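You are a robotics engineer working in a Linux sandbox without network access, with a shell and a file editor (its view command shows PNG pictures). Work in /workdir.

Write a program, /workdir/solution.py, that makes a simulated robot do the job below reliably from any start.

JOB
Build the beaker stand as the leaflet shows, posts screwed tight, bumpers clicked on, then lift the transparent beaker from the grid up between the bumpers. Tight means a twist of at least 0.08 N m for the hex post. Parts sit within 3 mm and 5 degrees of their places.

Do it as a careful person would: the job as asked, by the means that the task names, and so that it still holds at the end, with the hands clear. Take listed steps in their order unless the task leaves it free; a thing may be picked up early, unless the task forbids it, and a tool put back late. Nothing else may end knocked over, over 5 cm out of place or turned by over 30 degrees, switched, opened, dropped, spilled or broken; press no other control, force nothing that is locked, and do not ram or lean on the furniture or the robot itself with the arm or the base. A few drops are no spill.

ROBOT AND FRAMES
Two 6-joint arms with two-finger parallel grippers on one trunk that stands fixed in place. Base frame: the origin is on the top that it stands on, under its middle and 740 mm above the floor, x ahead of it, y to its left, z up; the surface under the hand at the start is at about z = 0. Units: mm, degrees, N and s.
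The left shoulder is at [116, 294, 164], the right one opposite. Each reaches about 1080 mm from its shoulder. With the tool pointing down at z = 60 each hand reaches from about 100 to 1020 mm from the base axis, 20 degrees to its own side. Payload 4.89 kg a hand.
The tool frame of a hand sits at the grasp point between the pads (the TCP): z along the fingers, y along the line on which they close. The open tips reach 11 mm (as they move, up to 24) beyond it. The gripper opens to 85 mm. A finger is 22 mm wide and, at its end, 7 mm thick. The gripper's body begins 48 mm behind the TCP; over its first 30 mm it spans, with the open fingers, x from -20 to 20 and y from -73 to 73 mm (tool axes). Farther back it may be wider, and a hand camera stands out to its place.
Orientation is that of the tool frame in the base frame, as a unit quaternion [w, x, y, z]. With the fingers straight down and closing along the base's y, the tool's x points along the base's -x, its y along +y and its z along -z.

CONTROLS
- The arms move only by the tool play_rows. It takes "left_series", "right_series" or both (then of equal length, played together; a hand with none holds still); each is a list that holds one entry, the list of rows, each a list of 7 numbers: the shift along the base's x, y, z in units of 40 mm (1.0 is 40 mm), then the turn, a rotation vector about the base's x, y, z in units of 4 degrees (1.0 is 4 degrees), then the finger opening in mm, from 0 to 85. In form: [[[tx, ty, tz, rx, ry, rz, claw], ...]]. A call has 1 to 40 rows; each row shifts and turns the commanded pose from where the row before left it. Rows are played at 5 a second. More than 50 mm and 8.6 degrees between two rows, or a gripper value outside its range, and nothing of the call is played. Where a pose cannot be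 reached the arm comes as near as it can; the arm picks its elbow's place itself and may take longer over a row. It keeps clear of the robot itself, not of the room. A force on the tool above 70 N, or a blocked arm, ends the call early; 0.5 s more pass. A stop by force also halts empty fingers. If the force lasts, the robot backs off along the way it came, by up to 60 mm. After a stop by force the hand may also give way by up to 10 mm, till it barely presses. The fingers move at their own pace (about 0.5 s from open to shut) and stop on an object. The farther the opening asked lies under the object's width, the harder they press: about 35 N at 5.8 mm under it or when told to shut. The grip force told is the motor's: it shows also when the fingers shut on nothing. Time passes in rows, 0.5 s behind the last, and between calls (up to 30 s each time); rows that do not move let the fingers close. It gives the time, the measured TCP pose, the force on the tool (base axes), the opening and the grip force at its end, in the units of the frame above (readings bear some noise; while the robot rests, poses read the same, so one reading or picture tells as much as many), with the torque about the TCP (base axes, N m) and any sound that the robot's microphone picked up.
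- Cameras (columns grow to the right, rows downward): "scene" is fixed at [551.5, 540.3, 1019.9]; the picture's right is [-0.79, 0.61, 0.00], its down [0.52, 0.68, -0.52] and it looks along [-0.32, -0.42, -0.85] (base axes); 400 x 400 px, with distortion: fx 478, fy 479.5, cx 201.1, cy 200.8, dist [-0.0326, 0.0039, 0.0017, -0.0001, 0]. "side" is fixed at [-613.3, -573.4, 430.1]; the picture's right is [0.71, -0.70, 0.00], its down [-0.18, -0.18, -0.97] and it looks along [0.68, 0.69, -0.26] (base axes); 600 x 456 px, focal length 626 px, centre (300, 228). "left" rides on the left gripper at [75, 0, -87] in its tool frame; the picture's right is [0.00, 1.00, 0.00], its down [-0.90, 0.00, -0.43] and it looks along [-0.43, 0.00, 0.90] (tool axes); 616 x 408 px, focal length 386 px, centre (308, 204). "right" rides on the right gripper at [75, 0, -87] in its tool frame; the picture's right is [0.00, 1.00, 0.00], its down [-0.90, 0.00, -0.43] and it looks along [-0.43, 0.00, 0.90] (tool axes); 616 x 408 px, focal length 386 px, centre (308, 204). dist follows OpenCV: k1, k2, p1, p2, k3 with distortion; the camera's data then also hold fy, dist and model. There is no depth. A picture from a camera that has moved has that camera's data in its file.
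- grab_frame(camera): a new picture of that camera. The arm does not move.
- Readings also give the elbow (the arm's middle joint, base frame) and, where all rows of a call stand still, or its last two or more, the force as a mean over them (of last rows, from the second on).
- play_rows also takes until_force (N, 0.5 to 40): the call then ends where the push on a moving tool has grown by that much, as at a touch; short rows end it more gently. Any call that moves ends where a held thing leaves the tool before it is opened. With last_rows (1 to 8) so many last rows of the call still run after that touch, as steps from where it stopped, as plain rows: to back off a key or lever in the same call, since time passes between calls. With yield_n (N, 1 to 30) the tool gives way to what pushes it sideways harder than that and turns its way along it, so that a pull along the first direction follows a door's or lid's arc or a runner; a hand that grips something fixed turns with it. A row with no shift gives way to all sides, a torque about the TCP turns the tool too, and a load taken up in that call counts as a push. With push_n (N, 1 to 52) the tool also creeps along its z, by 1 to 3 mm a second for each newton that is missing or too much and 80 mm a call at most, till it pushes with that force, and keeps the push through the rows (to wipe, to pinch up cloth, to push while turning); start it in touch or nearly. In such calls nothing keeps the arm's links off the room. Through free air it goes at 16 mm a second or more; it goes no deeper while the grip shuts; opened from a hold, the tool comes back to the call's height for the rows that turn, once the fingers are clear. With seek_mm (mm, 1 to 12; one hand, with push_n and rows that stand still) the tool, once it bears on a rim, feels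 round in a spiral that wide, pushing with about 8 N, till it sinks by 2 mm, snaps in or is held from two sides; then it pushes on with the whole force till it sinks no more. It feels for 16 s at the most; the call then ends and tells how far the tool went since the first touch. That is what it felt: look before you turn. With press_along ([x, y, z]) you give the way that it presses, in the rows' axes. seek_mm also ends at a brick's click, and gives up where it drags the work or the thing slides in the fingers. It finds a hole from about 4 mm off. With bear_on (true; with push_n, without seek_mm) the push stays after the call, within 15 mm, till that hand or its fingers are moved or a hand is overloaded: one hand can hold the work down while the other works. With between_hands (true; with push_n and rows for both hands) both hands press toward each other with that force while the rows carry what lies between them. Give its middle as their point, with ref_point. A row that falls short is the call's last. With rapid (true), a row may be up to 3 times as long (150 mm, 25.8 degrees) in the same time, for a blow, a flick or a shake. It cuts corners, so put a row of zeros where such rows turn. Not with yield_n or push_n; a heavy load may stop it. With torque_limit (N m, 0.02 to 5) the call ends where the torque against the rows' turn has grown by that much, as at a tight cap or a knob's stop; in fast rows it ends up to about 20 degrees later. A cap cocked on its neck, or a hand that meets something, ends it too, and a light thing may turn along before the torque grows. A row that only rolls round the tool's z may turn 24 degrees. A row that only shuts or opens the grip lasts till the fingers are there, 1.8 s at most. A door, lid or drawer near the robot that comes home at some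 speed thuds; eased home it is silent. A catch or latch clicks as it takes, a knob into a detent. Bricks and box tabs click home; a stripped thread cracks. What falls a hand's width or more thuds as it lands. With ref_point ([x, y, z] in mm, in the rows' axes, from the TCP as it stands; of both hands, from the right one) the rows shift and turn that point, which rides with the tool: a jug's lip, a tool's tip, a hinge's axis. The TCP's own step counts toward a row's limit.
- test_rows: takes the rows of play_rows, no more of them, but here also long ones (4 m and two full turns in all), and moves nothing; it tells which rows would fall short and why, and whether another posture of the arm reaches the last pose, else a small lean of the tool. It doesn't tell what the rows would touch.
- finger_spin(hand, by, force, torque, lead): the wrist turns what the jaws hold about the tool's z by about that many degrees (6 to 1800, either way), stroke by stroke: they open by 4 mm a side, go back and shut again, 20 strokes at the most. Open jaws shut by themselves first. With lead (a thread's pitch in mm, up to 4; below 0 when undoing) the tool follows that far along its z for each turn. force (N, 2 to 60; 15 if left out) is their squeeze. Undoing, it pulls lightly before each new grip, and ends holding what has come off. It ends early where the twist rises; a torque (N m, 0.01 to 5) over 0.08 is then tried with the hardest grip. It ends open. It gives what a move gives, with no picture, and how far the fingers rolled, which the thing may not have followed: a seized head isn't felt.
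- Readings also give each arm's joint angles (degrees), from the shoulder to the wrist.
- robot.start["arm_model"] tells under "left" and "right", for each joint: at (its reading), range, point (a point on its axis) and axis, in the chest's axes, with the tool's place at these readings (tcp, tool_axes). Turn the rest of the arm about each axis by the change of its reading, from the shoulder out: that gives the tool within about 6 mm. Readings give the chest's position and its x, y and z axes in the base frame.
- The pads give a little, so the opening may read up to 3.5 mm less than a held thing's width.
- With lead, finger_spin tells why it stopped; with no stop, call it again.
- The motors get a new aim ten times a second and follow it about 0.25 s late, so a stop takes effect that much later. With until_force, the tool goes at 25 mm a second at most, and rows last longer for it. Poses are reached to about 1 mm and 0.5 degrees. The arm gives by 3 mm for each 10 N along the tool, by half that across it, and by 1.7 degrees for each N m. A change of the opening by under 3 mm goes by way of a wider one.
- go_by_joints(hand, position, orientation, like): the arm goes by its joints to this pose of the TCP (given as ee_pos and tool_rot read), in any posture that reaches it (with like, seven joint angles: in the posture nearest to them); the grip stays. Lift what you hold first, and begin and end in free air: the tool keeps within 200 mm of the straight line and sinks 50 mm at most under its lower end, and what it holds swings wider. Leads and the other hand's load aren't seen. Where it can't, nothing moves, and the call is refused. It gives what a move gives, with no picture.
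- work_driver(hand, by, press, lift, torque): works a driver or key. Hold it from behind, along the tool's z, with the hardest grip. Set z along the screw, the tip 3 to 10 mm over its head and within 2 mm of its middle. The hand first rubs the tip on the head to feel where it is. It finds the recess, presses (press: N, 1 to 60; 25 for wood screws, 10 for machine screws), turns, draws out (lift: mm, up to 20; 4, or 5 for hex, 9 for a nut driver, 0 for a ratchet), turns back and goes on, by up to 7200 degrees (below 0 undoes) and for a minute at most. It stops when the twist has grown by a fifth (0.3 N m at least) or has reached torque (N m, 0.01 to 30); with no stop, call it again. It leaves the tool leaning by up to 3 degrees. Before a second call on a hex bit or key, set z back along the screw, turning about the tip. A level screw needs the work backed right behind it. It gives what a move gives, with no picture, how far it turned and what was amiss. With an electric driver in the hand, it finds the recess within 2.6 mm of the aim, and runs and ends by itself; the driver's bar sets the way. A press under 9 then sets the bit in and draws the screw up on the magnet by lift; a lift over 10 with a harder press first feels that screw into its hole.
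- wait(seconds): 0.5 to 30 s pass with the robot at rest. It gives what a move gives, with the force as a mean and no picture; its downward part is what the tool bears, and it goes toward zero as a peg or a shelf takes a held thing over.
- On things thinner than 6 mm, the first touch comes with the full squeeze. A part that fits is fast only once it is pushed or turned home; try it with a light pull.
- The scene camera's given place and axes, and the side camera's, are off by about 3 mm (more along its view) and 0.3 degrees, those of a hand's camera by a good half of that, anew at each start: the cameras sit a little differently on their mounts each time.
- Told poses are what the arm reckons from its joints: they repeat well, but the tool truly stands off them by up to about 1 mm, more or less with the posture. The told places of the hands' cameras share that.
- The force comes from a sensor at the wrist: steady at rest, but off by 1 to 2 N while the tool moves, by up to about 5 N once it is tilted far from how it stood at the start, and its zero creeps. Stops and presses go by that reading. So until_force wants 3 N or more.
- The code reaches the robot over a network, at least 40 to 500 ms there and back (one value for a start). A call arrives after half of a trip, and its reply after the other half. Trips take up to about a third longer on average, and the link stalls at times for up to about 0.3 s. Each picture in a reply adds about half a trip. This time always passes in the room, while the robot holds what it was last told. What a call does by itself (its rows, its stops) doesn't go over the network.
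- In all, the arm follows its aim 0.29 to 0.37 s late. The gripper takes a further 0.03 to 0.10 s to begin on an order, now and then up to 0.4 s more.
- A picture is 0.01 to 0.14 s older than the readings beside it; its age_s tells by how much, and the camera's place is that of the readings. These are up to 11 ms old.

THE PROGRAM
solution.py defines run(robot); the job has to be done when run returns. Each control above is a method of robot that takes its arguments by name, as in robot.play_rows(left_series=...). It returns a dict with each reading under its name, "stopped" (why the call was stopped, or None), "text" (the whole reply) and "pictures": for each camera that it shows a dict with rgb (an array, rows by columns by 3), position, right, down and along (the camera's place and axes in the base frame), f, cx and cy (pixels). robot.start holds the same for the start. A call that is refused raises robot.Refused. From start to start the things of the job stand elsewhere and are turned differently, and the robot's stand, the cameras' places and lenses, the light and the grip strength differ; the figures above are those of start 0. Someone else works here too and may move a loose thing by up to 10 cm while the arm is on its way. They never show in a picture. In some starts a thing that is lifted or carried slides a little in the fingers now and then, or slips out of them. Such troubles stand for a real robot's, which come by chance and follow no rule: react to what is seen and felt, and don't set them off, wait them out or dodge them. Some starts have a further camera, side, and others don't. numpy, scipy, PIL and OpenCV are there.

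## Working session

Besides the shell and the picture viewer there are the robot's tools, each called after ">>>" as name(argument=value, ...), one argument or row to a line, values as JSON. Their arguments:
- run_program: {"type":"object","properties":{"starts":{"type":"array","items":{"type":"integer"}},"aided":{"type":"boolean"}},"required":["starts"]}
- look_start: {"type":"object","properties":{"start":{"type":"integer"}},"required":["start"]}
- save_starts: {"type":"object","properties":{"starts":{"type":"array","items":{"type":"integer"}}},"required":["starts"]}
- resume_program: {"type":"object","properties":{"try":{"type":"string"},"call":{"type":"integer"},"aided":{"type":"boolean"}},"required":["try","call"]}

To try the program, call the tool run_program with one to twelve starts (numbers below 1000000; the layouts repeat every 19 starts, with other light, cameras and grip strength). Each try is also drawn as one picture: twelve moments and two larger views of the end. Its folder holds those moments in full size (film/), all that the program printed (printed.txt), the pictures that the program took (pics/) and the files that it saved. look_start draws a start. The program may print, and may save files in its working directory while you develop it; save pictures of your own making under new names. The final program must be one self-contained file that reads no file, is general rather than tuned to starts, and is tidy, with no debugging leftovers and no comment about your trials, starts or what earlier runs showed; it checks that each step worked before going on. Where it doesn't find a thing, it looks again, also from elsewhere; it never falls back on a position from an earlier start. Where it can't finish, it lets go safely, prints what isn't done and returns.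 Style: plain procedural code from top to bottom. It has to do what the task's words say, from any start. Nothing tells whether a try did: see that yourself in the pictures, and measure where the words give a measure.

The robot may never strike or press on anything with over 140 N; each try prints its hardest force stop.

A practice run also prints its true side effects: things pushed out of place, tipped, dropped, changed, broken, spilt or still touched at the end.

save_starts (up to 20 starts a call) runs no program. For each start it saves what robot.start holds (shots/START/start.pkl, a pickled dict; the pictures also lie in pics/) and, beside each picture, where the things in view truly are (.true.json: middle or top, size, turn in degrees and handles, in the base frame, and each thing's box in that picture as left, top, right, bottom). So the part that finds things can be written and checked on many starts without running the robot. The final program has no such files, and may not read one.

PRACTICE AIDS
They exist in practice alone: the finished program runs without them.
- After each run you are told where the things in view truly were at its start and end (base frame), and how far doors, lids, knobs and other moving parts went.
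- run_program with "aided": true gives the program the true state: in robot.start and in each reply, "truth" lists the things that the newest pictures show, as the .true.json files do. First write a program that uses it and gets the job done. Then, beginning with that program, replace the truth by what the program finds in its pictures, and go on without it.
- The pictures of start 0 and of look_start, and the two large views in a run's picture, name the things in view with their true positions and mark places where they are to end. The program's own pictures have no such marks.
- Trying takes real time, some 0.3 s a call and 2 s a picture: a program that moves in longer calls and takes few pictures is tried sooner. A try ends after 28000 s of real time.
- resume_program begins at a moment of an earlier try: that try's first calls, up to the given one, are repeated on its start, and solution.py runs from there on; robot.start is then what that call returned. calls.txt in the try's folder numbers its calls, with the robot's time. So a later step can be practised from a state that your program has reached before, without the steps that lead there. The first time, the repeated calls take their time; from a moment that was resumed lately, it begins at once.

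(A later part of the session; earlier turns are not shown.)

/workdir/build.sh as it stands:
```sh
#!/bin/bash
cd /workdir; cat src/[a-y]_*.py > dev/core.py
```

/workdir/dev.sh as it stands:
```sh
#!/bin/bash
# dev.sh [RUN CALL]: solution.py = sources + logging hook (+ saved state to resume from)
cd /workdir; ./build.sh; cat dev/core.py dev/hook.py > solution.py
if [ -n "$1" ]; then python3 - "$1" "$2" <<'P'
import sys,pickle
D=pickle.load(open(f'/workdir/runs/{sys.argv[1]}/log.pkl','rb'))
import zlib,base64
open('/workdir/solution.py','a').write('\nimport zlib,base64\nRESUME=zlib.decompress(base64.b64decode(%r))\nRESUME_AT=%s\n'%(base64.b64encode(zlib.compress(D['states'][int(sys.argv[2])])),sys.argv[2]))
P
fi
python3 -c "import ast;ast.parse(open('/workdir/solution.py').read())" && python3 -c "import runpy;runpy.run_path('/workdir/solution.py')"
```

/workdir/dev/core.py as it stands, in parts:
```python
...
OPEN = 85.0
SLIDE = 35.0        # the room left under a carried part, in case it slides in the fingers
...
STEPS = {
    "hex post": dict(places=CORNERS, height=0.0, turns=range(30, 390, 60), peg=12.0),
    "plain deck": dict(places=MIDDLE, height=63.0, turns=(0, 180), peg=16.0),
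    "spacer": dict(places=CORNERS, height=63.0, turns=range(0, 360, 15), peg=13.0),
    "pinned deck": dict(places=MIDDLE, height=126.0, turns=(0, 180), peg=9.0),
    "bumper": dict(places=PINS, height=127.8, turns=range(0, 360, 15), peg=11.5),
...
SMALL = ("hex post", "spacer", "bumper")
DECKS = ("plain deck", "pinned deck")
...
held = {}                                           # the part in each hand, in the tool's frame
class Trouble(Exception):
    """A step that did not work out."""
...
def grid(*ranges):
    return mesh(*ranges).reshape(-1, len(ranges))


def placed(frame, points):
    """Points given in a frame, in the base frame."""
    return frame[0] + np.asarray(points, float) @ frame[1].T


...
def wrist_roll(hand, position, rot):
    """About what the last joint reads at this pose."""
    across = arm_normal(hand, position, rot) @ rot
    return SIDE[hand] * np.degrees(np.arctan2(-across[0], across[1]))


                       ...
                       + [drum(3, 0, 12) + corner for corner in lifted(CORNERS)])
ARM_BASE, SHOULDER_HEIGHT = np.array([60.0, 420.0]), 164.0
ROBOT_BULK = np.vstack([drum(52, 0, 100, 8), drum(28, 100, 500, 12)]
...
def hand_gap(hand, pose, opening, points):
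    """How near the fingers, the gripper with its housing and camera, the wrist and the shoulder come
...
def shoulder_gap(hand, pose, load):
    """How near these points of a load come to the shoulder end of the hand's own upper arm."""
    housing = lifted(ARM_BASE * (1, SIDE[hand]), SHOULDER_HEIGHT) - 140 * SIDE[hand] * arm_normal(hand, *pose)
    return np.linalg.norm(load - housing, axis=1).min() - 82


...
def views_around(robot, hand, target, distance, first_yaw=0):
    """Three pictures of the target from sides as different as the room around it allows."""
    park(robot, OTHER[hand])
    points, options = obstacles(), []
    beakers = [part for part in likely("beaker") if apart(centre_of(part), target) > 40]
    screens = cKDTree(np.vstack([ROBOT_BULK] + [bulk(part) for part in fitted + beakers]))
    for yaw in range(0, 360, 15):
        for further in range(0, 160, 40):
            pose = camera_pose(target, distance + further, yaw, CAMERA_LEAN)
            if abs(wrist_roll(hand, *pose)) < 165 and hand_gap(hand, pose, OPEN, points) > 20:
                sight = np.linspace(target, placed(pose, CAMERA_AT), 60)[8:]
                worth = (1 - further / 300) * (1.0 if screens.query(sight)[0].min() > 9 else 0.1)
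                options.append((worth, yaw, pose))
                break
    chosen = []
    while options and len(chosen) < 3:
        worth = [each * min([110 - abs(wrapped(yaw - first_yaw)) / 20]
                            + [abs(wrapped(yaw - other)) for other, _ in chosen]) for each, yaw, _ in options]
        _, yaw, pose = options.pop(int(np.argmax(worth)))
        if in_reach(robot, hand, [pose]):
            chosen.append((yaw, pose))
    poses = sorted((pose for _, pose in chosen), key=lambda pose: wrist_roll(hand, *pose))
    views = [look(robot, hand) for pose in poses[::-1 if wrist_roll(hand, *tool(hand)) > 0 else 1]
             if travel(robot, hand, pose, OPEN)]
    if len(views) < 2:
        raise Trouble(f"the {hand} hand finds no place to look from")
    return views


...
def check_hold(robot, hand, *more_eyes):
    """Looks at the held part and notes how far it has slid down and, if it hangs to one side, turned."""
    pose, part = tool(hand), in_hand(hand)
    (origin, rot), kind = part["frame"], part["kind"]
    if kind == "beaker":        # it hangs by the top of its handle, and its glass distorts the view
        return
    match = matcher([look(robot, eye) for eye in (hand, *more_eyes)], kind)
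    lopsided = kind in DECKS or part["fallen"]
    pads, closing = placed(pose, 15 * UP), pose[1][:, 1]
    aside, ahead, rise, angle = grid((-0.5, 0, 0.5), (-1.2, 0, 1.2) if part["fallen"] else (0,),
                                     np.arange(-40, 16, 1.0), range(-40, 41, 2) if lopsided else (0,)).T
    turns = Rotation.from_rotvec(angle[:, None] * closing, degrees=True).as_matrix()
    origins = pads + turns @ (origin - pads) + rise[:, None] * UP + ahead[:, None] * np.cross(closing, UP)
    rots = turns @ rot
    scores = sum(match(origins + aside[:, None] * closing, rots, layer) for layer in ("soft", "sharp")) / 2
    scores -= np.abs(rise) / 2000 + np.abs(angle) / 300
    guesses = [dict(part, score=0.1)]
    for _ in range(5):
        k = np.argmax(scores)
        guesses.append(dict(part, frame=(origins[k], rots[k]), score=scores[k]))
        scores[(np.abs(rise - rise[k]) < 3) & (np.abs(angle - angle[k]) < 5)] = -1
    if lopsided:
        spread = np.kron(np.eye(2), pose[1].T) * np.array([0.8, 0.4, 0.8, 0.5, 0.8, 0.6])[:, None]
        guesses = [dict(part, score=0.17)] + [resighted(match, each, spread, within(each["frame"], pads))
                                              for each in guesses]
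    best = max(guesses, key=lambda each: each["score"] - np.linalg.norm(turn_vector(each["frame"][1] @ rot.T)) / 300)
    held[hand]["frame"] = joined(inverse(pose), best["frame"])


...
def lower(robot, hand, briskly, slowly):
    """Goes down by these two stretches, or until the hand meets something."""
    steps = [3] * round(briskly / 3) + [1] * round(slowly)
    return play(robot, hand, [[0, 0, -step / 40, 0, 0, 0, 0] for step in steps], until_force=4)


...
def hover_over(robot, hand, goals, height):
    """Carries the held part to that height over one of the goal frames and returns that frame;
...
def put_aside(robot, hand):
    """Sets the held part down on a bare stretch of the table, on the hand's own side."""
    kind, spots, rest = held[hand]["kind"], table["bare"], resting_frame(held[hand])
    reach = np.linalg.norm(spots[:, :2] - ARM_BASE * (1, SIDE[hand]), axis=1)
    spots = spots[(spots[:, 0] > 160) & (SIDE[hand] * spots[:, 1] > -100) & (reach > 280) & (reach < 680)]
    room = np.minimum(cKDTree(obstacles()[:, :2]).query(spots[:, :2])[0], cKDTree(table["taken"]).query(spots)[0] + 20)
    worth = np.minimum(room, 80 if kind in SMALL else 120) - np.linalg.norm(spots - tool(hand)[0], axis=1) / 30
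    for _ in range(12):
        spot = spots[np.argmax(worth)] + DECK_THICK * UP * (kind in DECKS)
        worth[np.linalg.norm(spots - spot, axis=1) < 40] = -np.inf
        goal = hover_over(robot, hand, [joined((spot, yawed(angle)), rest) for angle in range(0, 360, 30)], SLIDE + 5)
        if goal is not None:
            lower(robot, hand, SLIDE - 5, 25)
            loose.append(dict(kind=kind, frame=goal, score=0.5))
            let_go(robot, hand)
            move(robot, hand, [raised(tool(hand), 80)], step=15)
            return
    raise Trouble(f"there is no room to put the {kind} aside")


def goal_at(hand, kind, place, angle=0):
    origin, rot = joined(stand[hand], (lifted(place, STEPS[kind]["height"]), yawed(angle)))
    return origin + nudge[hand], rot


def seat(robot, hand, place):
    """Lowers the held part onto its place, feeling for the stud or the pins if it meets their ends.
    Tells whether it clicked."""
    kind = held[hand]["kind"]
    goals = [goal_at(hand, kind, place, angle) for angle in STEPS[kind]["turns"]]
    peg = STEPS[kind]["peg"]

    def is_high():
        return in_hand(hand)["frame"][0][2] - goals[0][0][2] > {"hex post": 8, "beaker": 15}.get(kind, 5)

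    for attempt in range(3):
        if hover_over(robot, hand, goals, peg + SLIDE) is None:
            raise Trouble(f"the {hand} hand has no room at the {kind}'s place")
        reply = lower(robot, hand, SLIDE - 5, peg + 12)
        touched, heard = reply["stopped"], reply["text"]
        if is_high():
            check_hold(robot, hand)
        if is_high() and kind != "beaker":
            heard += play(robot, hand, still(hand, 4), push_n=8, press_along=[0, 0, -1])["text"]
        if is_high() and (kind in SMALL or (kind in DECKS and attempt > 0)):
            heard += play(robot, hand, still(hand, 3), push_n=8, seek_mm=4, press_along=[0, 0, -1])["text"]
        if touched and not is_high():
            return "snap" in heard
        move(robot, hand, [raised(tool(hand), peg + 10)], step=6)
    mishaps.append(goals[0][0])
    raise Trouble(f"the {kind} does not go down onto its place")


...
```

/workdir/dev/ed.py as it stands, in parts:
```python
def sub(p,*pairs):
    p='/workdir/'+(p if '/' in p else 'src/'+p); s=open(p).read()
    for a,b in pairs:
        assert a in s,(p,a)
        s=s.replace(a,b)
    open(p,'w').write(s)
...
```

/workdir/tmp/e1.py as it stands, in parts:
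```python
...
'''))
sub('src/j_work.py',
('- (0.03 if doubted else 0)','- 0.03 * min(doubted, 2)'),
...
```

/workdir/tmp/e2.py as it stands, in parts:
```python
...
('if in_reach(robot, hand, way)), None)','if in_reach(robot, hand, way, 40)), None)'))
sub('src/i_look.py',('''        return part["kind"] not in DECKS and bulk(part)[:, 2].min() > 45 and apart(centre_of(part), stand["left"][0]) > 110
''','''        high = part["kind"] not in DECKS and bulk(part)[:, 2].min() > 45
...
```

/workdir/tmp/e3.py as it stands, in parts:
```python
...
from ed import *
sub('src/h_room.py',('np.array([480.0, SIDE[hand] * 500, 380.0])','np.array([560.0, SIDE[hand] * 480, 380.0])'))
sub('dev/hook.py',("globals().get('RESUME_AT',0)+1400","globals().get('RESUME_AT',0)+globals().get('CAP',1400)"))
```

```bash
cd /workdir && cat dev/ed.py && python3 - <<'E'
import sys; sys.path.insert(0,'dev')
from ed import *
sub('src/j_work.py',
('''    for attempt in range(3):
        if hover_over(robot, hand, goals, peg + SLIDE) is None:
            raise Trouble(f"the {hand} hand has no room at the {kind}'s place")
        reply = lower(robot, hand, SLIDE - 5, peg + 12)
        touched, heard = reply["stopped"], reply["text"]
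        if is_high():
            check_hold(robot, hand)
''','''    for attempt in range(1 if kind in SMALL else 3):
        if hover_over(robot, hand, goals, peg + SLIDE) is None:
            raise Trouble(f"the {hand} hand has no room at the {kind}'s place")
        if kind in SMALL and np.linalg.norm(held[hand]["frame"][0] - gripped) > 6:
            raise Trouble(f"the {kind} has slid in the fingers")
        reply = lower(robot, hand, SLIDE - 5, peg + 12)
        touched, heard = reply["stopped"], reply["text"]
        if is_high() and kind in DECKS:
            check_hold(robot, hand)
'''),
('''    kind = held[hand]["kind"]
    goals = [goal_at(hand, kind, place, angle) for angle in STEPS[kind]["turns"]]
''','''    kind, gripped = held[hand]["kind"], held[hand]["frame"][0]
    goals = [goal_at(hand, kind, place, angle) for angle in STEPS[kind]["turns"]]
'''),
('''np.arange(-40, 16, 1.0), range(-40, 41, 2) if lopsided else (0,)).T''',
 '''np.arange(-40, 16 if lopsided else 5), range(-40, 41, 2) if lopsided else (0,)).T'''),
('lower(robot, hand, SLIDE - 5, 25)','lower(robot, hand, SLIDE - 5, 45)'))
sub('src/i_look.py',
('''            if abs(wrist_roll(hand, *pose)) < 165 and hand_gap(hand, pose, OPEN, points) > 20:
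''','''            clear = hand_gap(hand, pose, OPEN, points) > 20 and shoulder_gap(hand, pose, placed(pose, KNUCKLES)) > 30
            if clear and abs(wrist_roll(hand, *pose)) < 165:
'''))
sub('src/h_room.py',
('''ARM_BASE, SHOULDER_HEIGHT = ''','''KNUCKLES = grid((0,), (-73, 73), (-63,))       # of the open fingers, in the tool's frame
ARM_BASE, SHOULDER_HEIGHT = '''))
E
./build.sh; awk 'length>120' src/*.py; python3 -c "import runpy;runpy.run_path('/workdir/dev/core.py')"; cat src/c_view.py src/d_outline.py
```

```text
def sub(p,*pairs):
    p='/workdir/'+(p if '/' in p else 'src/'+p); s=open(p).read()
    for a,b in pairs:
        assert a in s,(p,a)
        s=s.replace(a,b)
    open(p,'w').write(s)
def cut(p,start,end,new):
    p='/workdir/'+(p if '/' in p else 'src/'+p); s=open(p).read()
    i=s.index(start); j=s.index(end,i+1) if end else len(s)
    open(p,'w').write(s[:i]+new+s[j:])


# ---------------------------------------------------------------- pictures

def mounted(view, error):
    """The view with its camera's place corrected by a mounting error (mm, degrees)."""
    eye, axes = view["told"]
    return dict(view, eye=eye + error[:3] @ axes, axes=turn(error[3:]) @ axes)


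def view_of(hand, reply):
    picture = reply["pictures"][hand]
    axes = Rotation.from_matrix([picture[name] for name in ("right", "down", "along")]).as_matrix()
    view = dict(hand=hand, rgb=np.asarray(picture["rgb"], np.float32), f=picture["f"],
                centre=np.array([picture["cx"], picture["cy"]]) - 0.5,
                told=(np.array(picture["position"], float), axes))
    return mounted(view, mount[hand])


def look(robot, hand):
    return with_edges(view_of(hand, noted(robot.grab_frame(camera=hand))), readings[hand + "_opening"])


def project(view, points):
    local = (np.asarray(points) - view["eye"]) @ view["axes"].T
    return view["centre"] + view["f"] * local[..., :2] / np.maximum(local[..., 2:], 1e-3)


def sample(image, pixels):
    """The image's values at these pixels, bytes as shares of 255; zero outside."""
    flat = np.asarray(pixels, np.float32).reshape(-1, 2)
    padded = np.zeros((-(-len(flat) // 1024) * 1024, 2), np.float32)
    padded[:len(flat)] = np.clip(flat, -5, 5000)
    values = cv2.remap(image, padded.reshape(-1, 1024, 2), None, cv2.INTER_LINEAR)
    values = values.reshape(len(padded), -1)[:len(flat)] / np.float32(255 if image.dtype == np.uint8 else 1)
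    return values.reshape(np.shape(pixels)[:-1] + image.shape[2:])


# ------------------------------------------------------- perforated plates

def dark_holes(view, frame, reach):
    """Middles (mm, in the frame's plane) of the hole-sized dark spots around its origin."""
    steps = np.arange(-reach, reach, 0.5)
    pixels = np.array([project(view, placed(frame, lifted(grid((x,), steps)))) for x in steps], np.float32)
    grey = cv2.GaussianBlur(sample(view["rgb"].mean(axis=2), pixels), (0, 0), 1.0)
    ground = cv2.morphologyEx(grey, cv2.MORPH_CLOSE, np.ones((15, 15), np.uint8))
    dark = (ground - grey) / (ground + 8)
    blob = cv2.GaussianBlur(dark, (0, 0), 3.0) - cv2.GaussianBlur(dark, (0, 0), 7.0)
    peaks = np.argwhere((blob == cv2.dilate(blob, np.ones((13, 13), np.uint8))) & (blob > 0.03))
    window = mesh(np.arange(-7, 8), np.arange(-7, 8))
    holes = []
    for i, j in peaks[((peaks >= 7) & (peaks < len(steps) - 7)).all(axis=1)]:
        patch = dark[i - 7:i + 8, j - 7:j + 8]
        weight = np.clip(patch / patch.max() - 0.3, 0, 0.4)
        middle = (weight[..., None] * window).sum(axis=(0, 1)) / weight.sum()
        holes.append(((i, j) + middle) * 0.5 - reach)
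    return np.reshape(holes, (-1, 2))


def grown_lattice(holes, seed, steps):
    """Indices and whole-number coordinates of the holes in one lattice with the seed."""
    coords = (holes - holes[seed]) @ np.linalg.inv(steps)
    members = np.array([seed])
    for radius in (1.5, 2.3, 3.2, 4.5, 6, 8, 11, 15, 20, 26):
        nodes = np.round(coords)
        near = np.flatnonzero((np.abs(coords - nodes).max(axis=1) < 0.11)
                              & (np.linalg.norm(nodes, axis=1) < radius))
        company = cKDTree(nodes[near]).query_ball_point(nodes[near], 1.5, return_length=True)
        members = near[company >= 4]
        if len(members) < 5:
            break
        mapping, _ = cv2.findHomography(holes[members], nodes[members])
        if mapping is None:
            break
        coords = cv2.perspectiveTransform(holes[None], mapping)[0]
    return members, np.round(coords[members])


def fitted_frame(view, frame, points, pixels):
    """The frame near this one in which these points show at these pixels."""
    def moved(x):
        return frame[0] + x[:3], turn(x[3:]) @ frame[1]

    def misfit(x):
        return (project(view, placed(moved(x), points)) - pixels).ravel()

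    return moved(least_squares(misfit, np.zeros(6), loss="soft_l1", f_scale=0.4).x)


def lattices(view, frame, reach):
    """The hole lattices near the frame's plane, largest first: frame, nodes and pixels of each."""
    holes = dark_holes(view, frame, reach)
    if len(holes) < 16:
        return []
    distance, index = cKDTree(holes).query(holes, 5)
    offsets = holes[index[:, 1:]] - holes[:, None]
    seeds = ((np.abs(distance[:, 1:] - PITCH) < 3).all(axis=1)
             & (np.linalg.norm(offsets.sum(axis=1), axis=1) < 1.2))
    found = []
    while seeds.any():
        seed = np.argmax(seeds)
        seeds[seed] = False
        first = offsets[seed, 0]
        second = offsets[seed, np.argmax(offsets[seed] @ [-first[1], first[0]])]
        if abs(unit(first) @ unit(second)) > 0.25:
            continue
        members, nodes = grown_lattice(holes, seed, np.array([first, second]))
        if len(members) < 16:
            continue
        seeds[members] = False
        pixels = project(view, placed(frame, lifted(holes[members])))
        guess = placed(frame, lifted(holes[seed])), frame[1] @ yawed(heading(first))
        found.append((fitted_frame(view, guess, lifted(nodes * PITCH), pixels), nodes, pixels))
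    return sorted(found, key=lambda lattice: -len(lattice[1]))


def matched_holes(view, frame, nodes, reach):
    """The holes of a plate that lies within half a pitch of the frame: points and pixels."""
    points, pixels = np.zeros((0, 3)), np.zeros((0, 2))
    for own, own_nodes, own_pixels in lattices(view, frame, reach):
        local = within(frame, placed(own, lifted(own_nodes * PITCH)))
        whole = np.round(local[:, :2] / PITCH)
        good = ((cKDTree(nodes).query(whole)[0] == 0) & (np.abs(local[:, 2]) < 8)
                & (np.abs(local[:, :2] - whole * PITCH).max(axis=1) < 5.5))
        if good.mean() > 0.8:
            points = np.vstack([points, lifted(whole[good] * PITCH)])
            pixels = np.vstack([pixels, own_pixels[good]])
    return points, pixels


def plate_in(view, near):
    """The frame of the stand, from the base plate's rows of holes and its end with the studs."""
    for (origin, rot), nodes, _ in lattices(view, (at_height(near, PLATE_TOP), np.eye(3)), 330):
        if tilt(rot[:, 2]) > 4 or abs(origin[2] - PLATE_TOP) > 10:
            continue
        frame = origin, yawed(wrapped(heading(rot[:, 0]), 90))
        whole = np.round(within(frame, placed((origin, rot), lifted(nodes * PITCH)))[:, :2] / PITCH)
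        rows, columns = [values[counts >= 4] for values, counts in
                         (np.unique(whole[:, k], return_counts=True) for k in (0, 1))]
        if len(rows) and len(columns) > 12 and np.ptp(rows) == 12:
            middle = placed(frame, lifted(PITCH * np.array([rows.min() + 6, columns.max() - 6])))
            return middle, frame[1]
    return None


def calibrate(hand, views, frame):
    """Fits the hand camera's mounting error and the stand's frame to views of the base plate."""
    seen = [(view, *matched_holes(view, frame, PLATE_NODES, 200)) for view in views]
    seen = [item for item in seen if len(item[1]) >= 30]
    if len(seen) < 3:
        raise Trouble("the base plate does not show well enough")

    def plate(x):
        return frame[0] + x[6:9], yawed(x[9]) @ frame[1]

    def misfit(x):
        errors = [(project(mounted(view, x[:6]), placed(plate(x), points)) - pixels).ravel()
                  / np.sqrt(len(points)) / 0.6 for view, points, pixels in seen]
        return np.concatenate(errors + [x[:3] / 2, x[3:6] / 0.2, [(plate(x)[0][2] - PLATE_TOP) / 0.7]])

    x = least_squares(misfit, np.zeros(10)).x
    mount[hand], stand[hand] = x[:6], plate(x)


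# ---------------------------------------------------------------- outlines

def tip_reach(opening):
    """How far the finger tips reach beyond the TCP."""
    return np.sqrt(57.15 ** 2 - (opening / 2 - 4.9) ** 2) - 32


def finger_sections(opening):
    """Cross-sections of one finger from its tip back: z, half width in x, least and most y."""
    tip, inner = tip_reach(opening), opening / 2
    outer = 62 + opening * 11 / 85
    return [(tip, 11, inner, inner + 7), (tip - 17, 11, inner, inner + 9),
            (tip - 37, 14, inner, inner + 23), (tip - 48, 16, inner + 1, inner + 33),
            (-48, 20, 6 + inner / 2, outer - 4), (-78, 20, 0, outer)]


def unhidden(view, opening):
    """1 where the fingers leave the camera's view free."""
    mask = np.ones(view["rgb"].shape[:2], np.uint8)
    in_tool = dict(view, eye=CAMERA_AT, axes=(turn([0, -CAMERA_LEAN, 0]) @ yawed(90)).T)
    in_tool = mounted(dict(in_tool, told=(in_tool["eye"], in_tool["axes"])), mount[view["hand"]])
    sections = finger_sections(opening)
    for side in (-1, 1):
        for pair in zip(sections, sections[1:]):
            corners = [(x, side * y, z) for z, half, *ys in pair for x in (-half, half) for y in ys]
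            pixels = np.round(project(in_tool, corners)).astype(np.int32)
            cv2.fillConvexPoly(mask, cv2.convexHull(pixels), 0)
    return cv2.erode(mask, np.ones((5, 5), np.uint8), borderValue=0).astype(np.float32)


def with_edges(view, opening):
    """Adds the edge directions (as doubled angles, sharp and spread out) and the colour maps."""
    logs = np.log(cv2.GaussianBlur(view["rgb"], (0, 0), 0.8) + 12)
    dx, dy = (cv2.Sobel(logs, -1, k, 1 - k, scale=0.125) for k in (1, 0))
    doubled = np.dstack([(dx * dx - dy * dy).mean(axis=2), 2 * (dx * dy).mean(axis=2)])
    energy = (dx * dx + dy * dy).mean(axis=2)
    floor = max(0.008 ** 2, 6 * np.percentile(energy, 30))
    edges = doubled / (floor + cv2.dilate(energy, np.ones((3, 3), np.uint8)))[..., None]
    edges *= (energy / (cv2.dilate(energy, np.ones((3, 3), np.uint8)) + 1e-12))[..., None] ** 0.5
    free = unhidden(view, opening)
    red, green, blue = np.moveaxis(logs, 2, 0)
    table = np.clip((green - (red + blue) / 2 - 0.13) / 0.08, 0, 1) * np.clip((green - red - 0.08) / 0.08, 0, 1)
    brass = np.clip(((red + green) / 2 - blue - 0.3) / 0.2, 0, 1) * np.clip((red - green + 0.25) / 0.1, 0, 1)
    navy = np.clip((blue - red - 0.35) / 0.2, 0, 1) * np.clip((blue - green - 0.12) / 0.15, 0, 1)
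    steel = (1 - table) * (1 - brass) * (1 - navy)
    dark = steel * np.clip((np.percentile(green, 70) - green - 0.15) / 0.2, 0, 1)
    colours = dict(table=table, brass=brass, navy=navy, steel=steel, dark=dark)
    return dict(view, sharp=np.dstack([edges, free]),
                soft=np.dstack([2 * cv2.GaussianBlur(edges, (0, 0), 1.5), free]),
                colours={name: np.uint8(255 * np.dstack([share * free, free])) for name, share in colours.items()})


def pieces(start, end, normals, section):
    """An edge cut into short pieces: middle, extent, the normals of its two faces and the
    section of the outline that it counts for."""
    start, end = np.array(start, float), np.array(end, float)
    count = max(1, round(np.linalg.norm(end - start) / 5))
    return [[start + (end - start) * (k + 0.5) / count, (end - start) / count, *normals, (section, 0, 0)]
            for k in range(count)]


def round_outline(profile):
    """Edges of a turned body, given as (height, radius, section), for an eye on its x side."""
    edges, slopes = [], [(-1.0, 0.0)]
    for (h0, r0, _), (h1, r1, section) in zip(profile, profile[1:]):
        slopes.append(unit([r0 - r1, h1 - h0]))
        if h1 > h0:
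            for side in (-1, 1):
                edges += pieces((0, side * r0, h0), (0, side * r1, h1), [(1, 0, 0)] * 2,
                                SIDES if h0 == 0 else section)
    slopes.append((1.0, 0.0))
    for (height, radius, section), below, above in zip(profile, slopes, slopes[1:]):
        if below[0] > above[0] + 0.1 or (height > 0 and below[0] == -1):
            continue
        count, smooth = max(8, round(radius * 1.8)), np.dot(below, above) > 0.75
        for angle in (np.arange(count) + 0.5) * 360 / count:
            out, along = yawed(angle).T[:2]
            edges.append([radius * out + height * UP, along * radius * 2 * np.pi / count,
                          below[0] * UP + below[1] * out, above[0] * UP + above[1] * out,
                          (section, smooth, 0)])
    return np.array(edges)


def hexagon_outline(flats, height):
    edges = []
    for angle in range(0, 360, 60):
        face, next_face = yawed(angle)[:, 0], yawed(angle + 60)[:, 0]
        first, second = (yawed(angle + k)[:, 0] * flats / np.sqrt(3) for k in (-30, 30))
        edges += pieces(first, second, [face, -UP], FOOT)
        edges += pieces(first + height * UP, second + height * UP, [face, UP], SHOULDER)
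        edges += pieces(second, second + height * UP, [face, next_face], SIDES)
    return np.array(edges)


SIDES, FOOT, SHOULDER, TIP = range(4)
STUD = [(60, 4, TIP), (73, 4, TIP), (76, 2.8, TIP)]
KINDS = {
    "hex post": dict(colour="steel", radius=10.2, body=60.0, length=76.0,
                     rough=round_outline([(0, 10.2, FOOT), (60, 10.2, SHOULDER)] + STUD),
                     round=round_outline(STUD), facets=hexagon_outline(19.0, 60.0)),
    "spacer": dict(colour="brass", radius=9.0, body=60.0, length=69.0,
                   round=round_outline([(0, 9, FOOT), (60, 9, SHOULDER), (60, 4, TIP), (65, 4, TIP),
                                        (69, 2.2, TIP)])),
    "bumper": dict(colour="navy", radius=8.2, body=16.5, length=21.0,
                   round=round_outline([(0, 8.2, FOOT), (16.5, 8.2, SHOULDER), (21, 5.2, TIP)])),
    "handle": dict(colour="dark", radius=8.0, body=43.0, length=43.0,
                   round=round_outline([(0, 8, FOOT), (43, 8, SHOULDER)])),
}


def edge_sums(view, edges, origins, rots, layer):
    """For each pose and section of the edges: how much the picture bears out, and how much shows."""
    origins = ((origins - view["eye"]) @ view["axes"].T).astype(np.float32)
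    rots = (view["axes"] @ rots).astype(np.float32)
    middle, extent, first, second = (np.moveaxis(rots @ edges[:, k].T.astype(np.float32), 1, 0)
                                     for k in range(4))
    middle += origins.T[..., None]
    first, second = (first * middle).sum(axis=0) < 0, (second * middle).sum(axis=0) < 0
    facing = np.where(edges[:, 4, 1] > 0, first ^ second, first | second)
    depth = np.maximum(middle[2], 1)
    x, y = middle[:2] / depth
    dx, dy = extent[0] - x * extent[2], extent[1] - y * extent[2]
    square = dx * dx + dy * dy + 1e-9
    seen = sample(view[layer], np.stack([x, y], axis=-1) * view["f"] + view["centre"])
    weight = np.sqrt(square) * facing * seen[..., 2]
    agreement = ((dy * dy - dx * dx) * seen[..., 0] - 2 * dx * dy * seen[..., 1]) / square
    sections = (edges[:, 4, :1] == np.arange(4)).astype(np.float32)
    return np.array([(agreement * weight) @ sections, weight @ sections])


def outline_sums(view, kind, origins, rots, layer):
    shape = KINDS[kind]
    axis = rots[:, :, 2]
    across = unit(np.cross(axis, view["eye"] - origins) + 1e-6)
    facing = np.stack([np.cross(across, axis), across, axis], axis=2)
    if layer == "soft" and "rough" in shape and abs(axis[0, 2]) > 0.5:
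        return edge_sums(view, shape["rough"], origins, facing, layer)
    sums = edge_sums(view, shape["round"], origins, facing, layer)
    if "facets" in shape:
        sums += edge_sums(view, shape["facets"], origins, rots, layer)
    return sums


def shown(view, points):
    """Whether the points lie in the picture and clear of the fingers."""
    return sample(view["sharp"], project(view, points))[..., 2] > 0.5


def outline_match(views, kind, origins, rots, layer="sharp"):
    """How well the views bear out all sections of the part's outline, for each pose."""
    total = np.zeros((2, len(origins), 4))
    middles = origins + rots[:, :, 2] * KINDS[kind]["length"] / 2
    for view in views:
        some = shown(view, middles) | shown(view, origins)
        if some.any():
            total[:, some] += outline_sums(view, kind, origins[some], rots[some], layer)
    overall = total[0].sum(axis=1) / (total[1].sum(axis=1) + KINDS[kind]["length"])
    shares = (total[0] + 6 * overall[:, None]) / (total[1] + 12)
    return np.exp(np.log(np.maximum(shares, -0.05) + 0.1).mean(axis=1)) - 0.1


def colour_match(views, kind, origins, axes):
    """The share of the part's axis that shows in its colour, for each pose."""
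    shape = KINDS[kind]
    shares = (0.5, 0.9, 1.0, 1.12) if kind == "hex post" else (0.2, 0.55, 0.9)  # its sides mirror the table
    points = origins[:, None] + axes[:, None] * shape["body"] * np.array(shares)[:, None]
    total = sum(sample(view["colours"][shape["colour"]], project(view, points)).sum(axis=1)
                for view in views)
    return total[:, 0] / (total[:, 1] + 0.5)


def best_pose(score, frame, spread, pivot=(0, 0, 0), rounds=10, count=150):
    """Climbs to the best scoring frame nearby by random search. The spread is a matrix whose
    rows are typical changes: a shift in mm and a turn in degrees about a point in the frame."""
    chance = np.random.default_rng(0)
    middle, scatter = np.zeros(len(spread)), np.eye(len(spread))
    best = middle
    for _ in range(rounds):
        tries = middle + chance.standard_normal((count, len(spread))) @ scatter
        tries[0] = best
        change = tries @ spread
        rots = Rotation.from_rotvec(change[:, 3:], degrees=True).as_matrix() @ frame[1]
        origins = frame[0] + change[:, :3] + (frame[1] - rots) @ pivot
        scores = score(origins, rots)
        order = np.argsort(-scores)
        elite, best = tries[order[:count // 8]], tries[order[0]]
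        spreading = 0.7 * np.atleast_2d(np.cov(elite.T)) + 0.3 * scatter.T @ scatter
        middle, scatter = elite.mean(axis=0), np.linalg.cholesky(spreading).T
    return (origins[order[0]], rots[order[0]]), scores[order[0]]
```

```bash
cd /workdir && cat src/e_parts.py src/f_deck.py src/g_beaker.py
```

```text
# ---------------------------------------------------- finding the small parts

RIDGES = np.array([(0, -11, 0), (-9.5, -5.5, 0), (-9.5, 5.5, 0), (0, 11, 0)])    # those on top of a lying hex post


def middle_of(part):
    return placed(part["frame"], UP * KINDS[part["kind"]]["length"] / 2)


def is_upright(part):
    return tilt(part["frame"][1][:, 2]) < 35


def along_axes(axes):
    """Rotations whose z lies along these axes and whose y is level."""
    level = unit(np.cross(UP, axes) + [0, 1e-6, 0])
    return np.stack([np.cross(level, axes), level, axes], axis=-1)


def upright_guesses(views, kind, spots, floors):
    origins = np.vstack([lifted(spots, z)[colour_match(views, kind, lifted(spots, z), UP[None]) > 0.5] for z in floors])
    return origins, np.tile(np.eye(3), (len(origins), 1, 1))


def askew_guesses(views, kind, studs):
    """Poses of a part that sits askew on one of these studs."""
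    rises, angles, ways = grid((2, 6, 10), (7, 14, 21), range(0, 360, 20)).T
    rots = np.array([turn(angle * yawed(way)[:, 0]) for angle, way in zip(angles, ways)])
    origins = np.reshape([stud + rises[:, None] * UP for stud in studs], (-1, 3))
    rots = np.tile(rots, (len(studs), 1, 1))
    good = colour_match(views, kind, origins, rots[:, :, 2]) > 0.5 if studs else []
    return origins[good], rots[good]


def tumbled_guesses(views, kind, spots, floors):
    """Poses of a short part on its side or head wherever its colour shows."""
    shape = KINDS[kind]
    layers = (lifted(spots, z + shape["radius"]) for z in floors)
    middles = np.vstack([layer[colour_match(views, kind, layer, 0 * UP[None]) > 0.8] for layer in layers])
    axes = np.array([yawed(angle)[:, 0] for angle in range(0, 360, 20)] + [-UP])
    origins = middles[:, None] - axes * shape["length"] / 2
    return origins.reshape(-1, 3), np.tile(along_axes(axes), (len(middles), 1, 1))


def lying_guesses(views, kind, spots, floors):
    """Poses of a post that lies or leans beside a straight line in a picture."""
    shape, area = KINDS[kind], cKDTree(spots)
    heights = [(z + 9, z + 9) for z in floors] + [(12, 20), (20, 12), (12, 28), (28, 12)]
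    origins, axes = [np.zeros((0, 3))], [np.zeros((0, 3))]
    for view in views:
        grey = (view["rgb"][..., 0] ** 0.7 * 5).astype(np.uint8)
        lines = cv2.createLineSegmentDetector().detect(grey)[0]
        if lines is None:
            continue
        pixels = lines.reshape(-1, 2, 2)
        rays = lifted((pixels - view["centre"]) / view["f"], 1.0) @ view["axes"]
        for zs in heights:
            ends = view["eye"] + rays * ((zs - view["eye"][2]) / np.minimum(rays[..., 2], -0.1))[..., None]
            length = np.linalg.norm(ends[:, 1] - ends[:, 0], axis=1)
            ends = ends[(length > 25) & (length < 75) & (area.query(ends.mean(axis=1)[:, :2])[0] < 15)]
            middle, axis = ends.mean(axis=1), unit(ends[:, 1] - ends[:, 0])
            across = unit(np.cross(axis, middle - view["eye"]))
            offsets = [-shape["radius"], shape["radius"]]
            if "facets" in shape:
                offsets = (along_axes(axis) @ RIDGES.T * across[..., None]).sum(axis=1).T[..., None]
            for offset in offsets:
                for slide, sense in grid((-10, -5, 0, 5, 10), (-1, 1)):
                    origins.append(middle - offset * across + axis * (slide - sense * shape["body"] / 2))
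                    axes.append(sense * axis)
    origins, axes = np.vstack(origins), np.vstack(axes)
    good = (colour_match(views, kind, origins, axes) > 0.5) & (np.abs(axes[:, 2]) < 0.5)
    return origins[good], along_axes(axes[good])


def refined(views, kind, frame, reach=2.0):
    """The part whose outline fits the views best near this frame, with its score."""
    shape, axis = KINDS[kind], frame[1][:, 2]
    spread = np.hstack([np.eye(3) * reach, np.zeros((3, 3))])
    if abs(axis[2]) < 0.999:
        spread = np.vstack([spread, np.hstack([np.zeros((2, 3)), frame[1].T[:2] * 2 * reach])])
    pivot = UP * shape["length"] / 2
    frame, _ = best_pose(lambda o, r: outline_match(views, kind, o, r, "soft"), frame, spread, pivot, 6, 100)
    spread = spread * 0.6 / reach
    if "facets" in shape:
        rots = np.array([frame[1] @ yawed(angle) for angle in range(0, 60, 3)])
        frame = frame[0], rots[np.argmax(outline_match(views, kind, np.tile(frame[0], (20, 1)), rots))]
        spread = np.vstack([spread, [0, 0, 0, *(4 * frame[1][:, 2])]])
    frame, score = best_pose(lambda o, r: outline_match(views, kind, o, r), frame, spread, pivot)
    score *= min(1.0, colour_match(views, kind, frame[0][None], frame[1][None, :, 2])[0] / 0.6)
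    if sum(shown(view, placed(frame, pivot)) for view in views) < 2:
        score *= 0.8
    if 0.47 < abs(frame[1][2, 2]) < 0.82:     # a slope at which few things rest
        score *= 0.85
    return dict(kind=kind, frame=frame, score=score)


def best_of(views, kind, guesses, count):
    """The parts that the most promising of the guessed poses lead to."""
    origins, rots = guesses
    scores = np.concatenate([np.zeros(0)] + [
        outline_match(views, kind, origins[k:k + 4000], rots[k:k + 4000], "soft")
        for k in range(0, len(origins), 4000)])
    middles = origins + rots[:, :, 2] * KINDS[kind]["length"] / 2
    parts = []
    while len(parts) < count and (scores > 0.1).any():
        k = np.argmax(scores)
        parts.append(refined(views, kind, (origins[k], rots[k])))
        settled = parts[-1]["score"] > 0.33 or is_upright(parts[-1])
        near = (np.linalg.norm(middles - middles[k], axis=1) < 14) & (rots[:, :, 2] @ rots[k, :, 2] > 0.5)
        scores[near] *= 0 if settled else 0.75
        scores[k] = 0
    return parts


def axis_points(part, count=7):
    return placed(part["frame"], np.linspace(0.1, 0.9, count)[:, None] * UP * KINDS[part["kind"]]["length"])


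def distinct(parts):
    """The best of those parts that take up the same room, best first."""
    kept = []
    for part in sorted(parts, key=lambda part: -part["score"]):
        if all(cKDTree(axis_points(other)).query(axis_points(part))[0].min() > 14 for other in kept):
            kept.append(part)
    return kept


def find_parts(views, kind, spots, floors, studs, count):
    fallen = tumbled_guesses if kind == "bumper" else lying_guesses
    return distinct(best_of(views, kind, upright_guesses(views, kind, spots, floors), count)
                    + best_of(views, kind, askew_guesses(views, kind, studs), 2)
                    + best_of(views, kind, fallen(views, kind, spots, floors), 2 * count))


# --------------------------------------------------------- finding the decks

DECK_HALF, DECK_THICK, TAB_THICK, TAB_HALF, TAB_HIGH = 69.85, 3.0, 3.0, 35.5, 14.5


def deck_edges():
    """The edges of a deck: its rim and round holes, its square holes, its tabs on the x sides."""
    rim, holes, tabs = [], [], []
    for quarter in range(4):
        rot = yawed(90 * quarter)
        rim += pieces(rot @ [DECK_HALF, -DECK_HALF, 0], rot @ [DECK_HALF, DECK_HALF, 0], [UP, UP], SIDES)
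        for angle in range(0, 360, 30):
            out, along = yawed(angle).T[:2]
            rim.append([lifted(CORNERS[quarter]) + 4.6 * out, 2.4 * along, UP, UP, (FOOT, 0, 0)])
        out, along = rot.T[:2]
        for middle in lifted(DECK_NODES * PITCH) + 2.3 * out:
            holes.append([middle, 4 * along, UP, UP, (SHOULDER, 0, 0)])
            holes.append([middle - DECK_THICK * UP, 4 * along, -out, -out, (SHOULDER, 0, 0)])
    for side in (-1, 1):
        for x, face in ((DECK_HALF - TAB_THICK, -1), (DECK_HALF, 1)):
            normal = (side * face, 0, 0)
            tabs += pieces((side * x, -TAB_HALF, TAB_HIGH), (side * x, TAB_HALF, TAB_HIGH), [UP, normal], SIDES)
            for y in (-TAB_HALF, TAB_HALF):
                tabs += pieces((side * x, y, 0), (side * x, y, TAB_HIGH), [normal, (0, y, 0)], FOOT)
    return np.array(rim), np.array(rim + holes), np.array(tabs)


DECK_RIM, DECK_FACE, DECK_TABS = deck_edges()


def edge_share(views, edges, frame):
    total = sum(edge_sums(view, edges, frame[0][None], frame[1][None], "soft") for view in views)[:, 0, :2]
    return (total[0] / (total[1] + 10)).mean()


def deck_match(views, origins, rots, layer):
    total = np.zeros((2, len(origins), 4))
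    for view in views:
        if shown(view, placed((origins[0], rots[0]), lifted(CORNERS))).any():
            total += edge_sums(view, DECK_FACE, origins, rots, layer)
    shares = (total[0] / (total[1] + 10))[:, :3]
    return np.exp(np.log(np.maximum(shares, -0.05) + 0.1).mean(axis=1)) - 0.1


def decks_in(view, near, reach):
    """The frames of the decks near this frame; which sides have the tabs is left open."""
    decks = []
    for frame, nodes, pixels in lattices(view, near, reach):
        if len(nodes) < 25:
            continue
        middles = grid(*(np.arange(nodes[:, k].max() - 7, nodes[:, k].min() + 8) for k in (0, 1)))
        inside = [(np.abs(nodes - middle) <= 5).all(axis=1) for middle in middles]
        rated = [(edge_share([view], DECK_RIM, (placed(frame, lifted(middle * PITCH)), frame[1]))
                  - 0.02 * (~own).sum(), k) for k, (middle, own) in enumerate(zip(middles, inside))
                 if own.mean() > 0.9]
        if rated and max(rated)[0] > 0.12:
            k = max(rated)[1]
            own = nodes - middles[k]
            square = cKDTree(DECK_NODES).query(own)[0] == 0
            guess = placed(frame, lifted(middles[k] * PITCH)), frame[1]
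            decks.append(fitted_frame(view, guess, lifted(own[square] * PITCH), pixels[square]))
    return decks


def with_tabs(views, frame):
    """Which of the two decks it is, and its frame with the x axis toward a tab."""
    frames = [frame, (frame[0], frame[1] @ yawed(90))]
    points = grid((-68.5, 68.5), (-25, -10, 10, 25), (8, 14))
    navy = [sum(sample(view["colours"]["navy"], project(view, placed(each, points))).sum(axis=0)
                for view in views) for each in frames]
    navy = [blue / (seen + 1) for blue, seen in navy]
    if max(navy) > 0.3:
        return dict(kind="pinned deck", frame=frames[np.argmax(navy)])
    return dict(kind="plain deck", frame=max(frames, key=lambda each: edge_share(views, DECK_TABS, each)))


def find_decks(views, middle, reach, heights):
    frames = [frame for view in views for z in heights for frame in
              decks_in(view, (at_height(view["eye"] if reach > 330 else middle, z), np.eye(3)), min(reach, 330))]
    frames.sort(key=lambda frame: -deck_match(views, frame[0][None], frame[1][None], "soft")[0])
    decks = []
    for frame in frames:
        if all(np.linalg.norm(frame[0] - deck["frame"][0]) > 45 for deck in decks):
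            frame, score = best_pose(lambda o, r: deck_match(views, o, r, "sharp"), frame, np.eye(6) * 0.4,
                                     rounds=8, count=80)
            decks.append(dict(with_tabs(views, frame), score=score))
    return decks


# -------------------------------------------------------- finding the beaker

def rim_edges():
    """The lip of the beaker, whose foot is the origin and whose spout points along x."""
    edges = []
    for radius, section in ((39.2, SIDES), (36.3, FOOT)):
        for angle in range(45, 320, 6):
            out, along = yawed(angle).T[:2]
            edges.append([radius * out + 79.7 * UP, 4 * along, UP, UP, (section, 0, 0)])
    return np.array(edges)


BEAKER_RIM, HANDLE_FOOT = rim_edges(), np.array([-66.0, 0.0, 34.5])


def handle_match(views, origins, rots, layer):
    return outline_match(views, "handle", origins + rots @ HANDLE_FOOT, rots, layer)


def beaker_match(views, origins, rots, layer):
    rim = sum(edge_sums(view, BEAKER_RIM, origins, rots, layer) for view in views).sum(axis=2)
    return np.sqrt(np.maximum(rim[0] / (rim[1] + 100), 0) * np.maximum(handle_match(views, origins, rots, layer), 0))


def find_beaker(views, spots, floors):
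    """The likeliest beaker, from its dark handle and the lip beside it, as a list of one or none."""
    guesses = upright_guesses(views, "handle", spots, np.add(floors, HANDLE_FOOT[2]))
    rots = np.array([yawed(angle) for angle in np.arange(0, 360, 1.5)])
    spread = np.diag([1.0, 1.0, 1.0, 0, 0, 1.0])[[0, 1, 2, 5]]
    found = []
    for handle in best_of(views, "handle", guesses, 8):
        origins = handle["frame"][0] - rots @ HANDLE_FOOT
        k = np.argmax(beaker_match(views, origins, rots, "soft"))
        frame, _ = best_pose(lambda o, r: beaker_match(views, o, r, "soft"), (origins[k], rots[k]), spread)
        frame, score = best_pose(lambda o, r: beaker_match(views, o, r, "sharp"), frame, spread / 2)
        found.append(dict(kind="beaker", frame=frame, score=score))
    return sorted(found, key=lambda beaker: -beaker["score"])[:1]
```

```bash
cd /workdir && ls runs | grep -E '^02[3-9]' | sed 's/_start/ /' | awk '{printf "%s:%s(%d) ", $1,$2,$2%19}'; echo; ./dev.sh; cat >> solution.py <<'E'
DROPS={"hex post":[0.12,1],"spacer":[0.15,1],"bumper":[0.2,1],"plain deck":[0.1,1],"pinned deck":[0.1,1],"beaker":[0.0,1]}
E
```

```text
023:0(0) 023:1(1) 023:3(3) 023:4(4) 023:5(5) 023:7(7) 023:8(8) 023:9(9) 024:10(10) 025:12(12) 025:14(14) 025:16(16) 025:17(17) 025:25(6) 025:29(10) 025:4(4) 025:9(9) 026:19(0) 026:20(1) 026:21(2) 026:26(7) 026:30(11) 026:32(13) 026:34(15) 026:37(18) 027:22(3) 027:24(5) 027:27(8) 027:28(9) 027:35(16) 027:38(0) 027:40(2) 027:44(6) 028:40(2) 029:31(12) 029:33(14) 029:36(17) 029:41(3) 029:42(4) 029:47(9) 029:57(0) 029:59(2) 
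```

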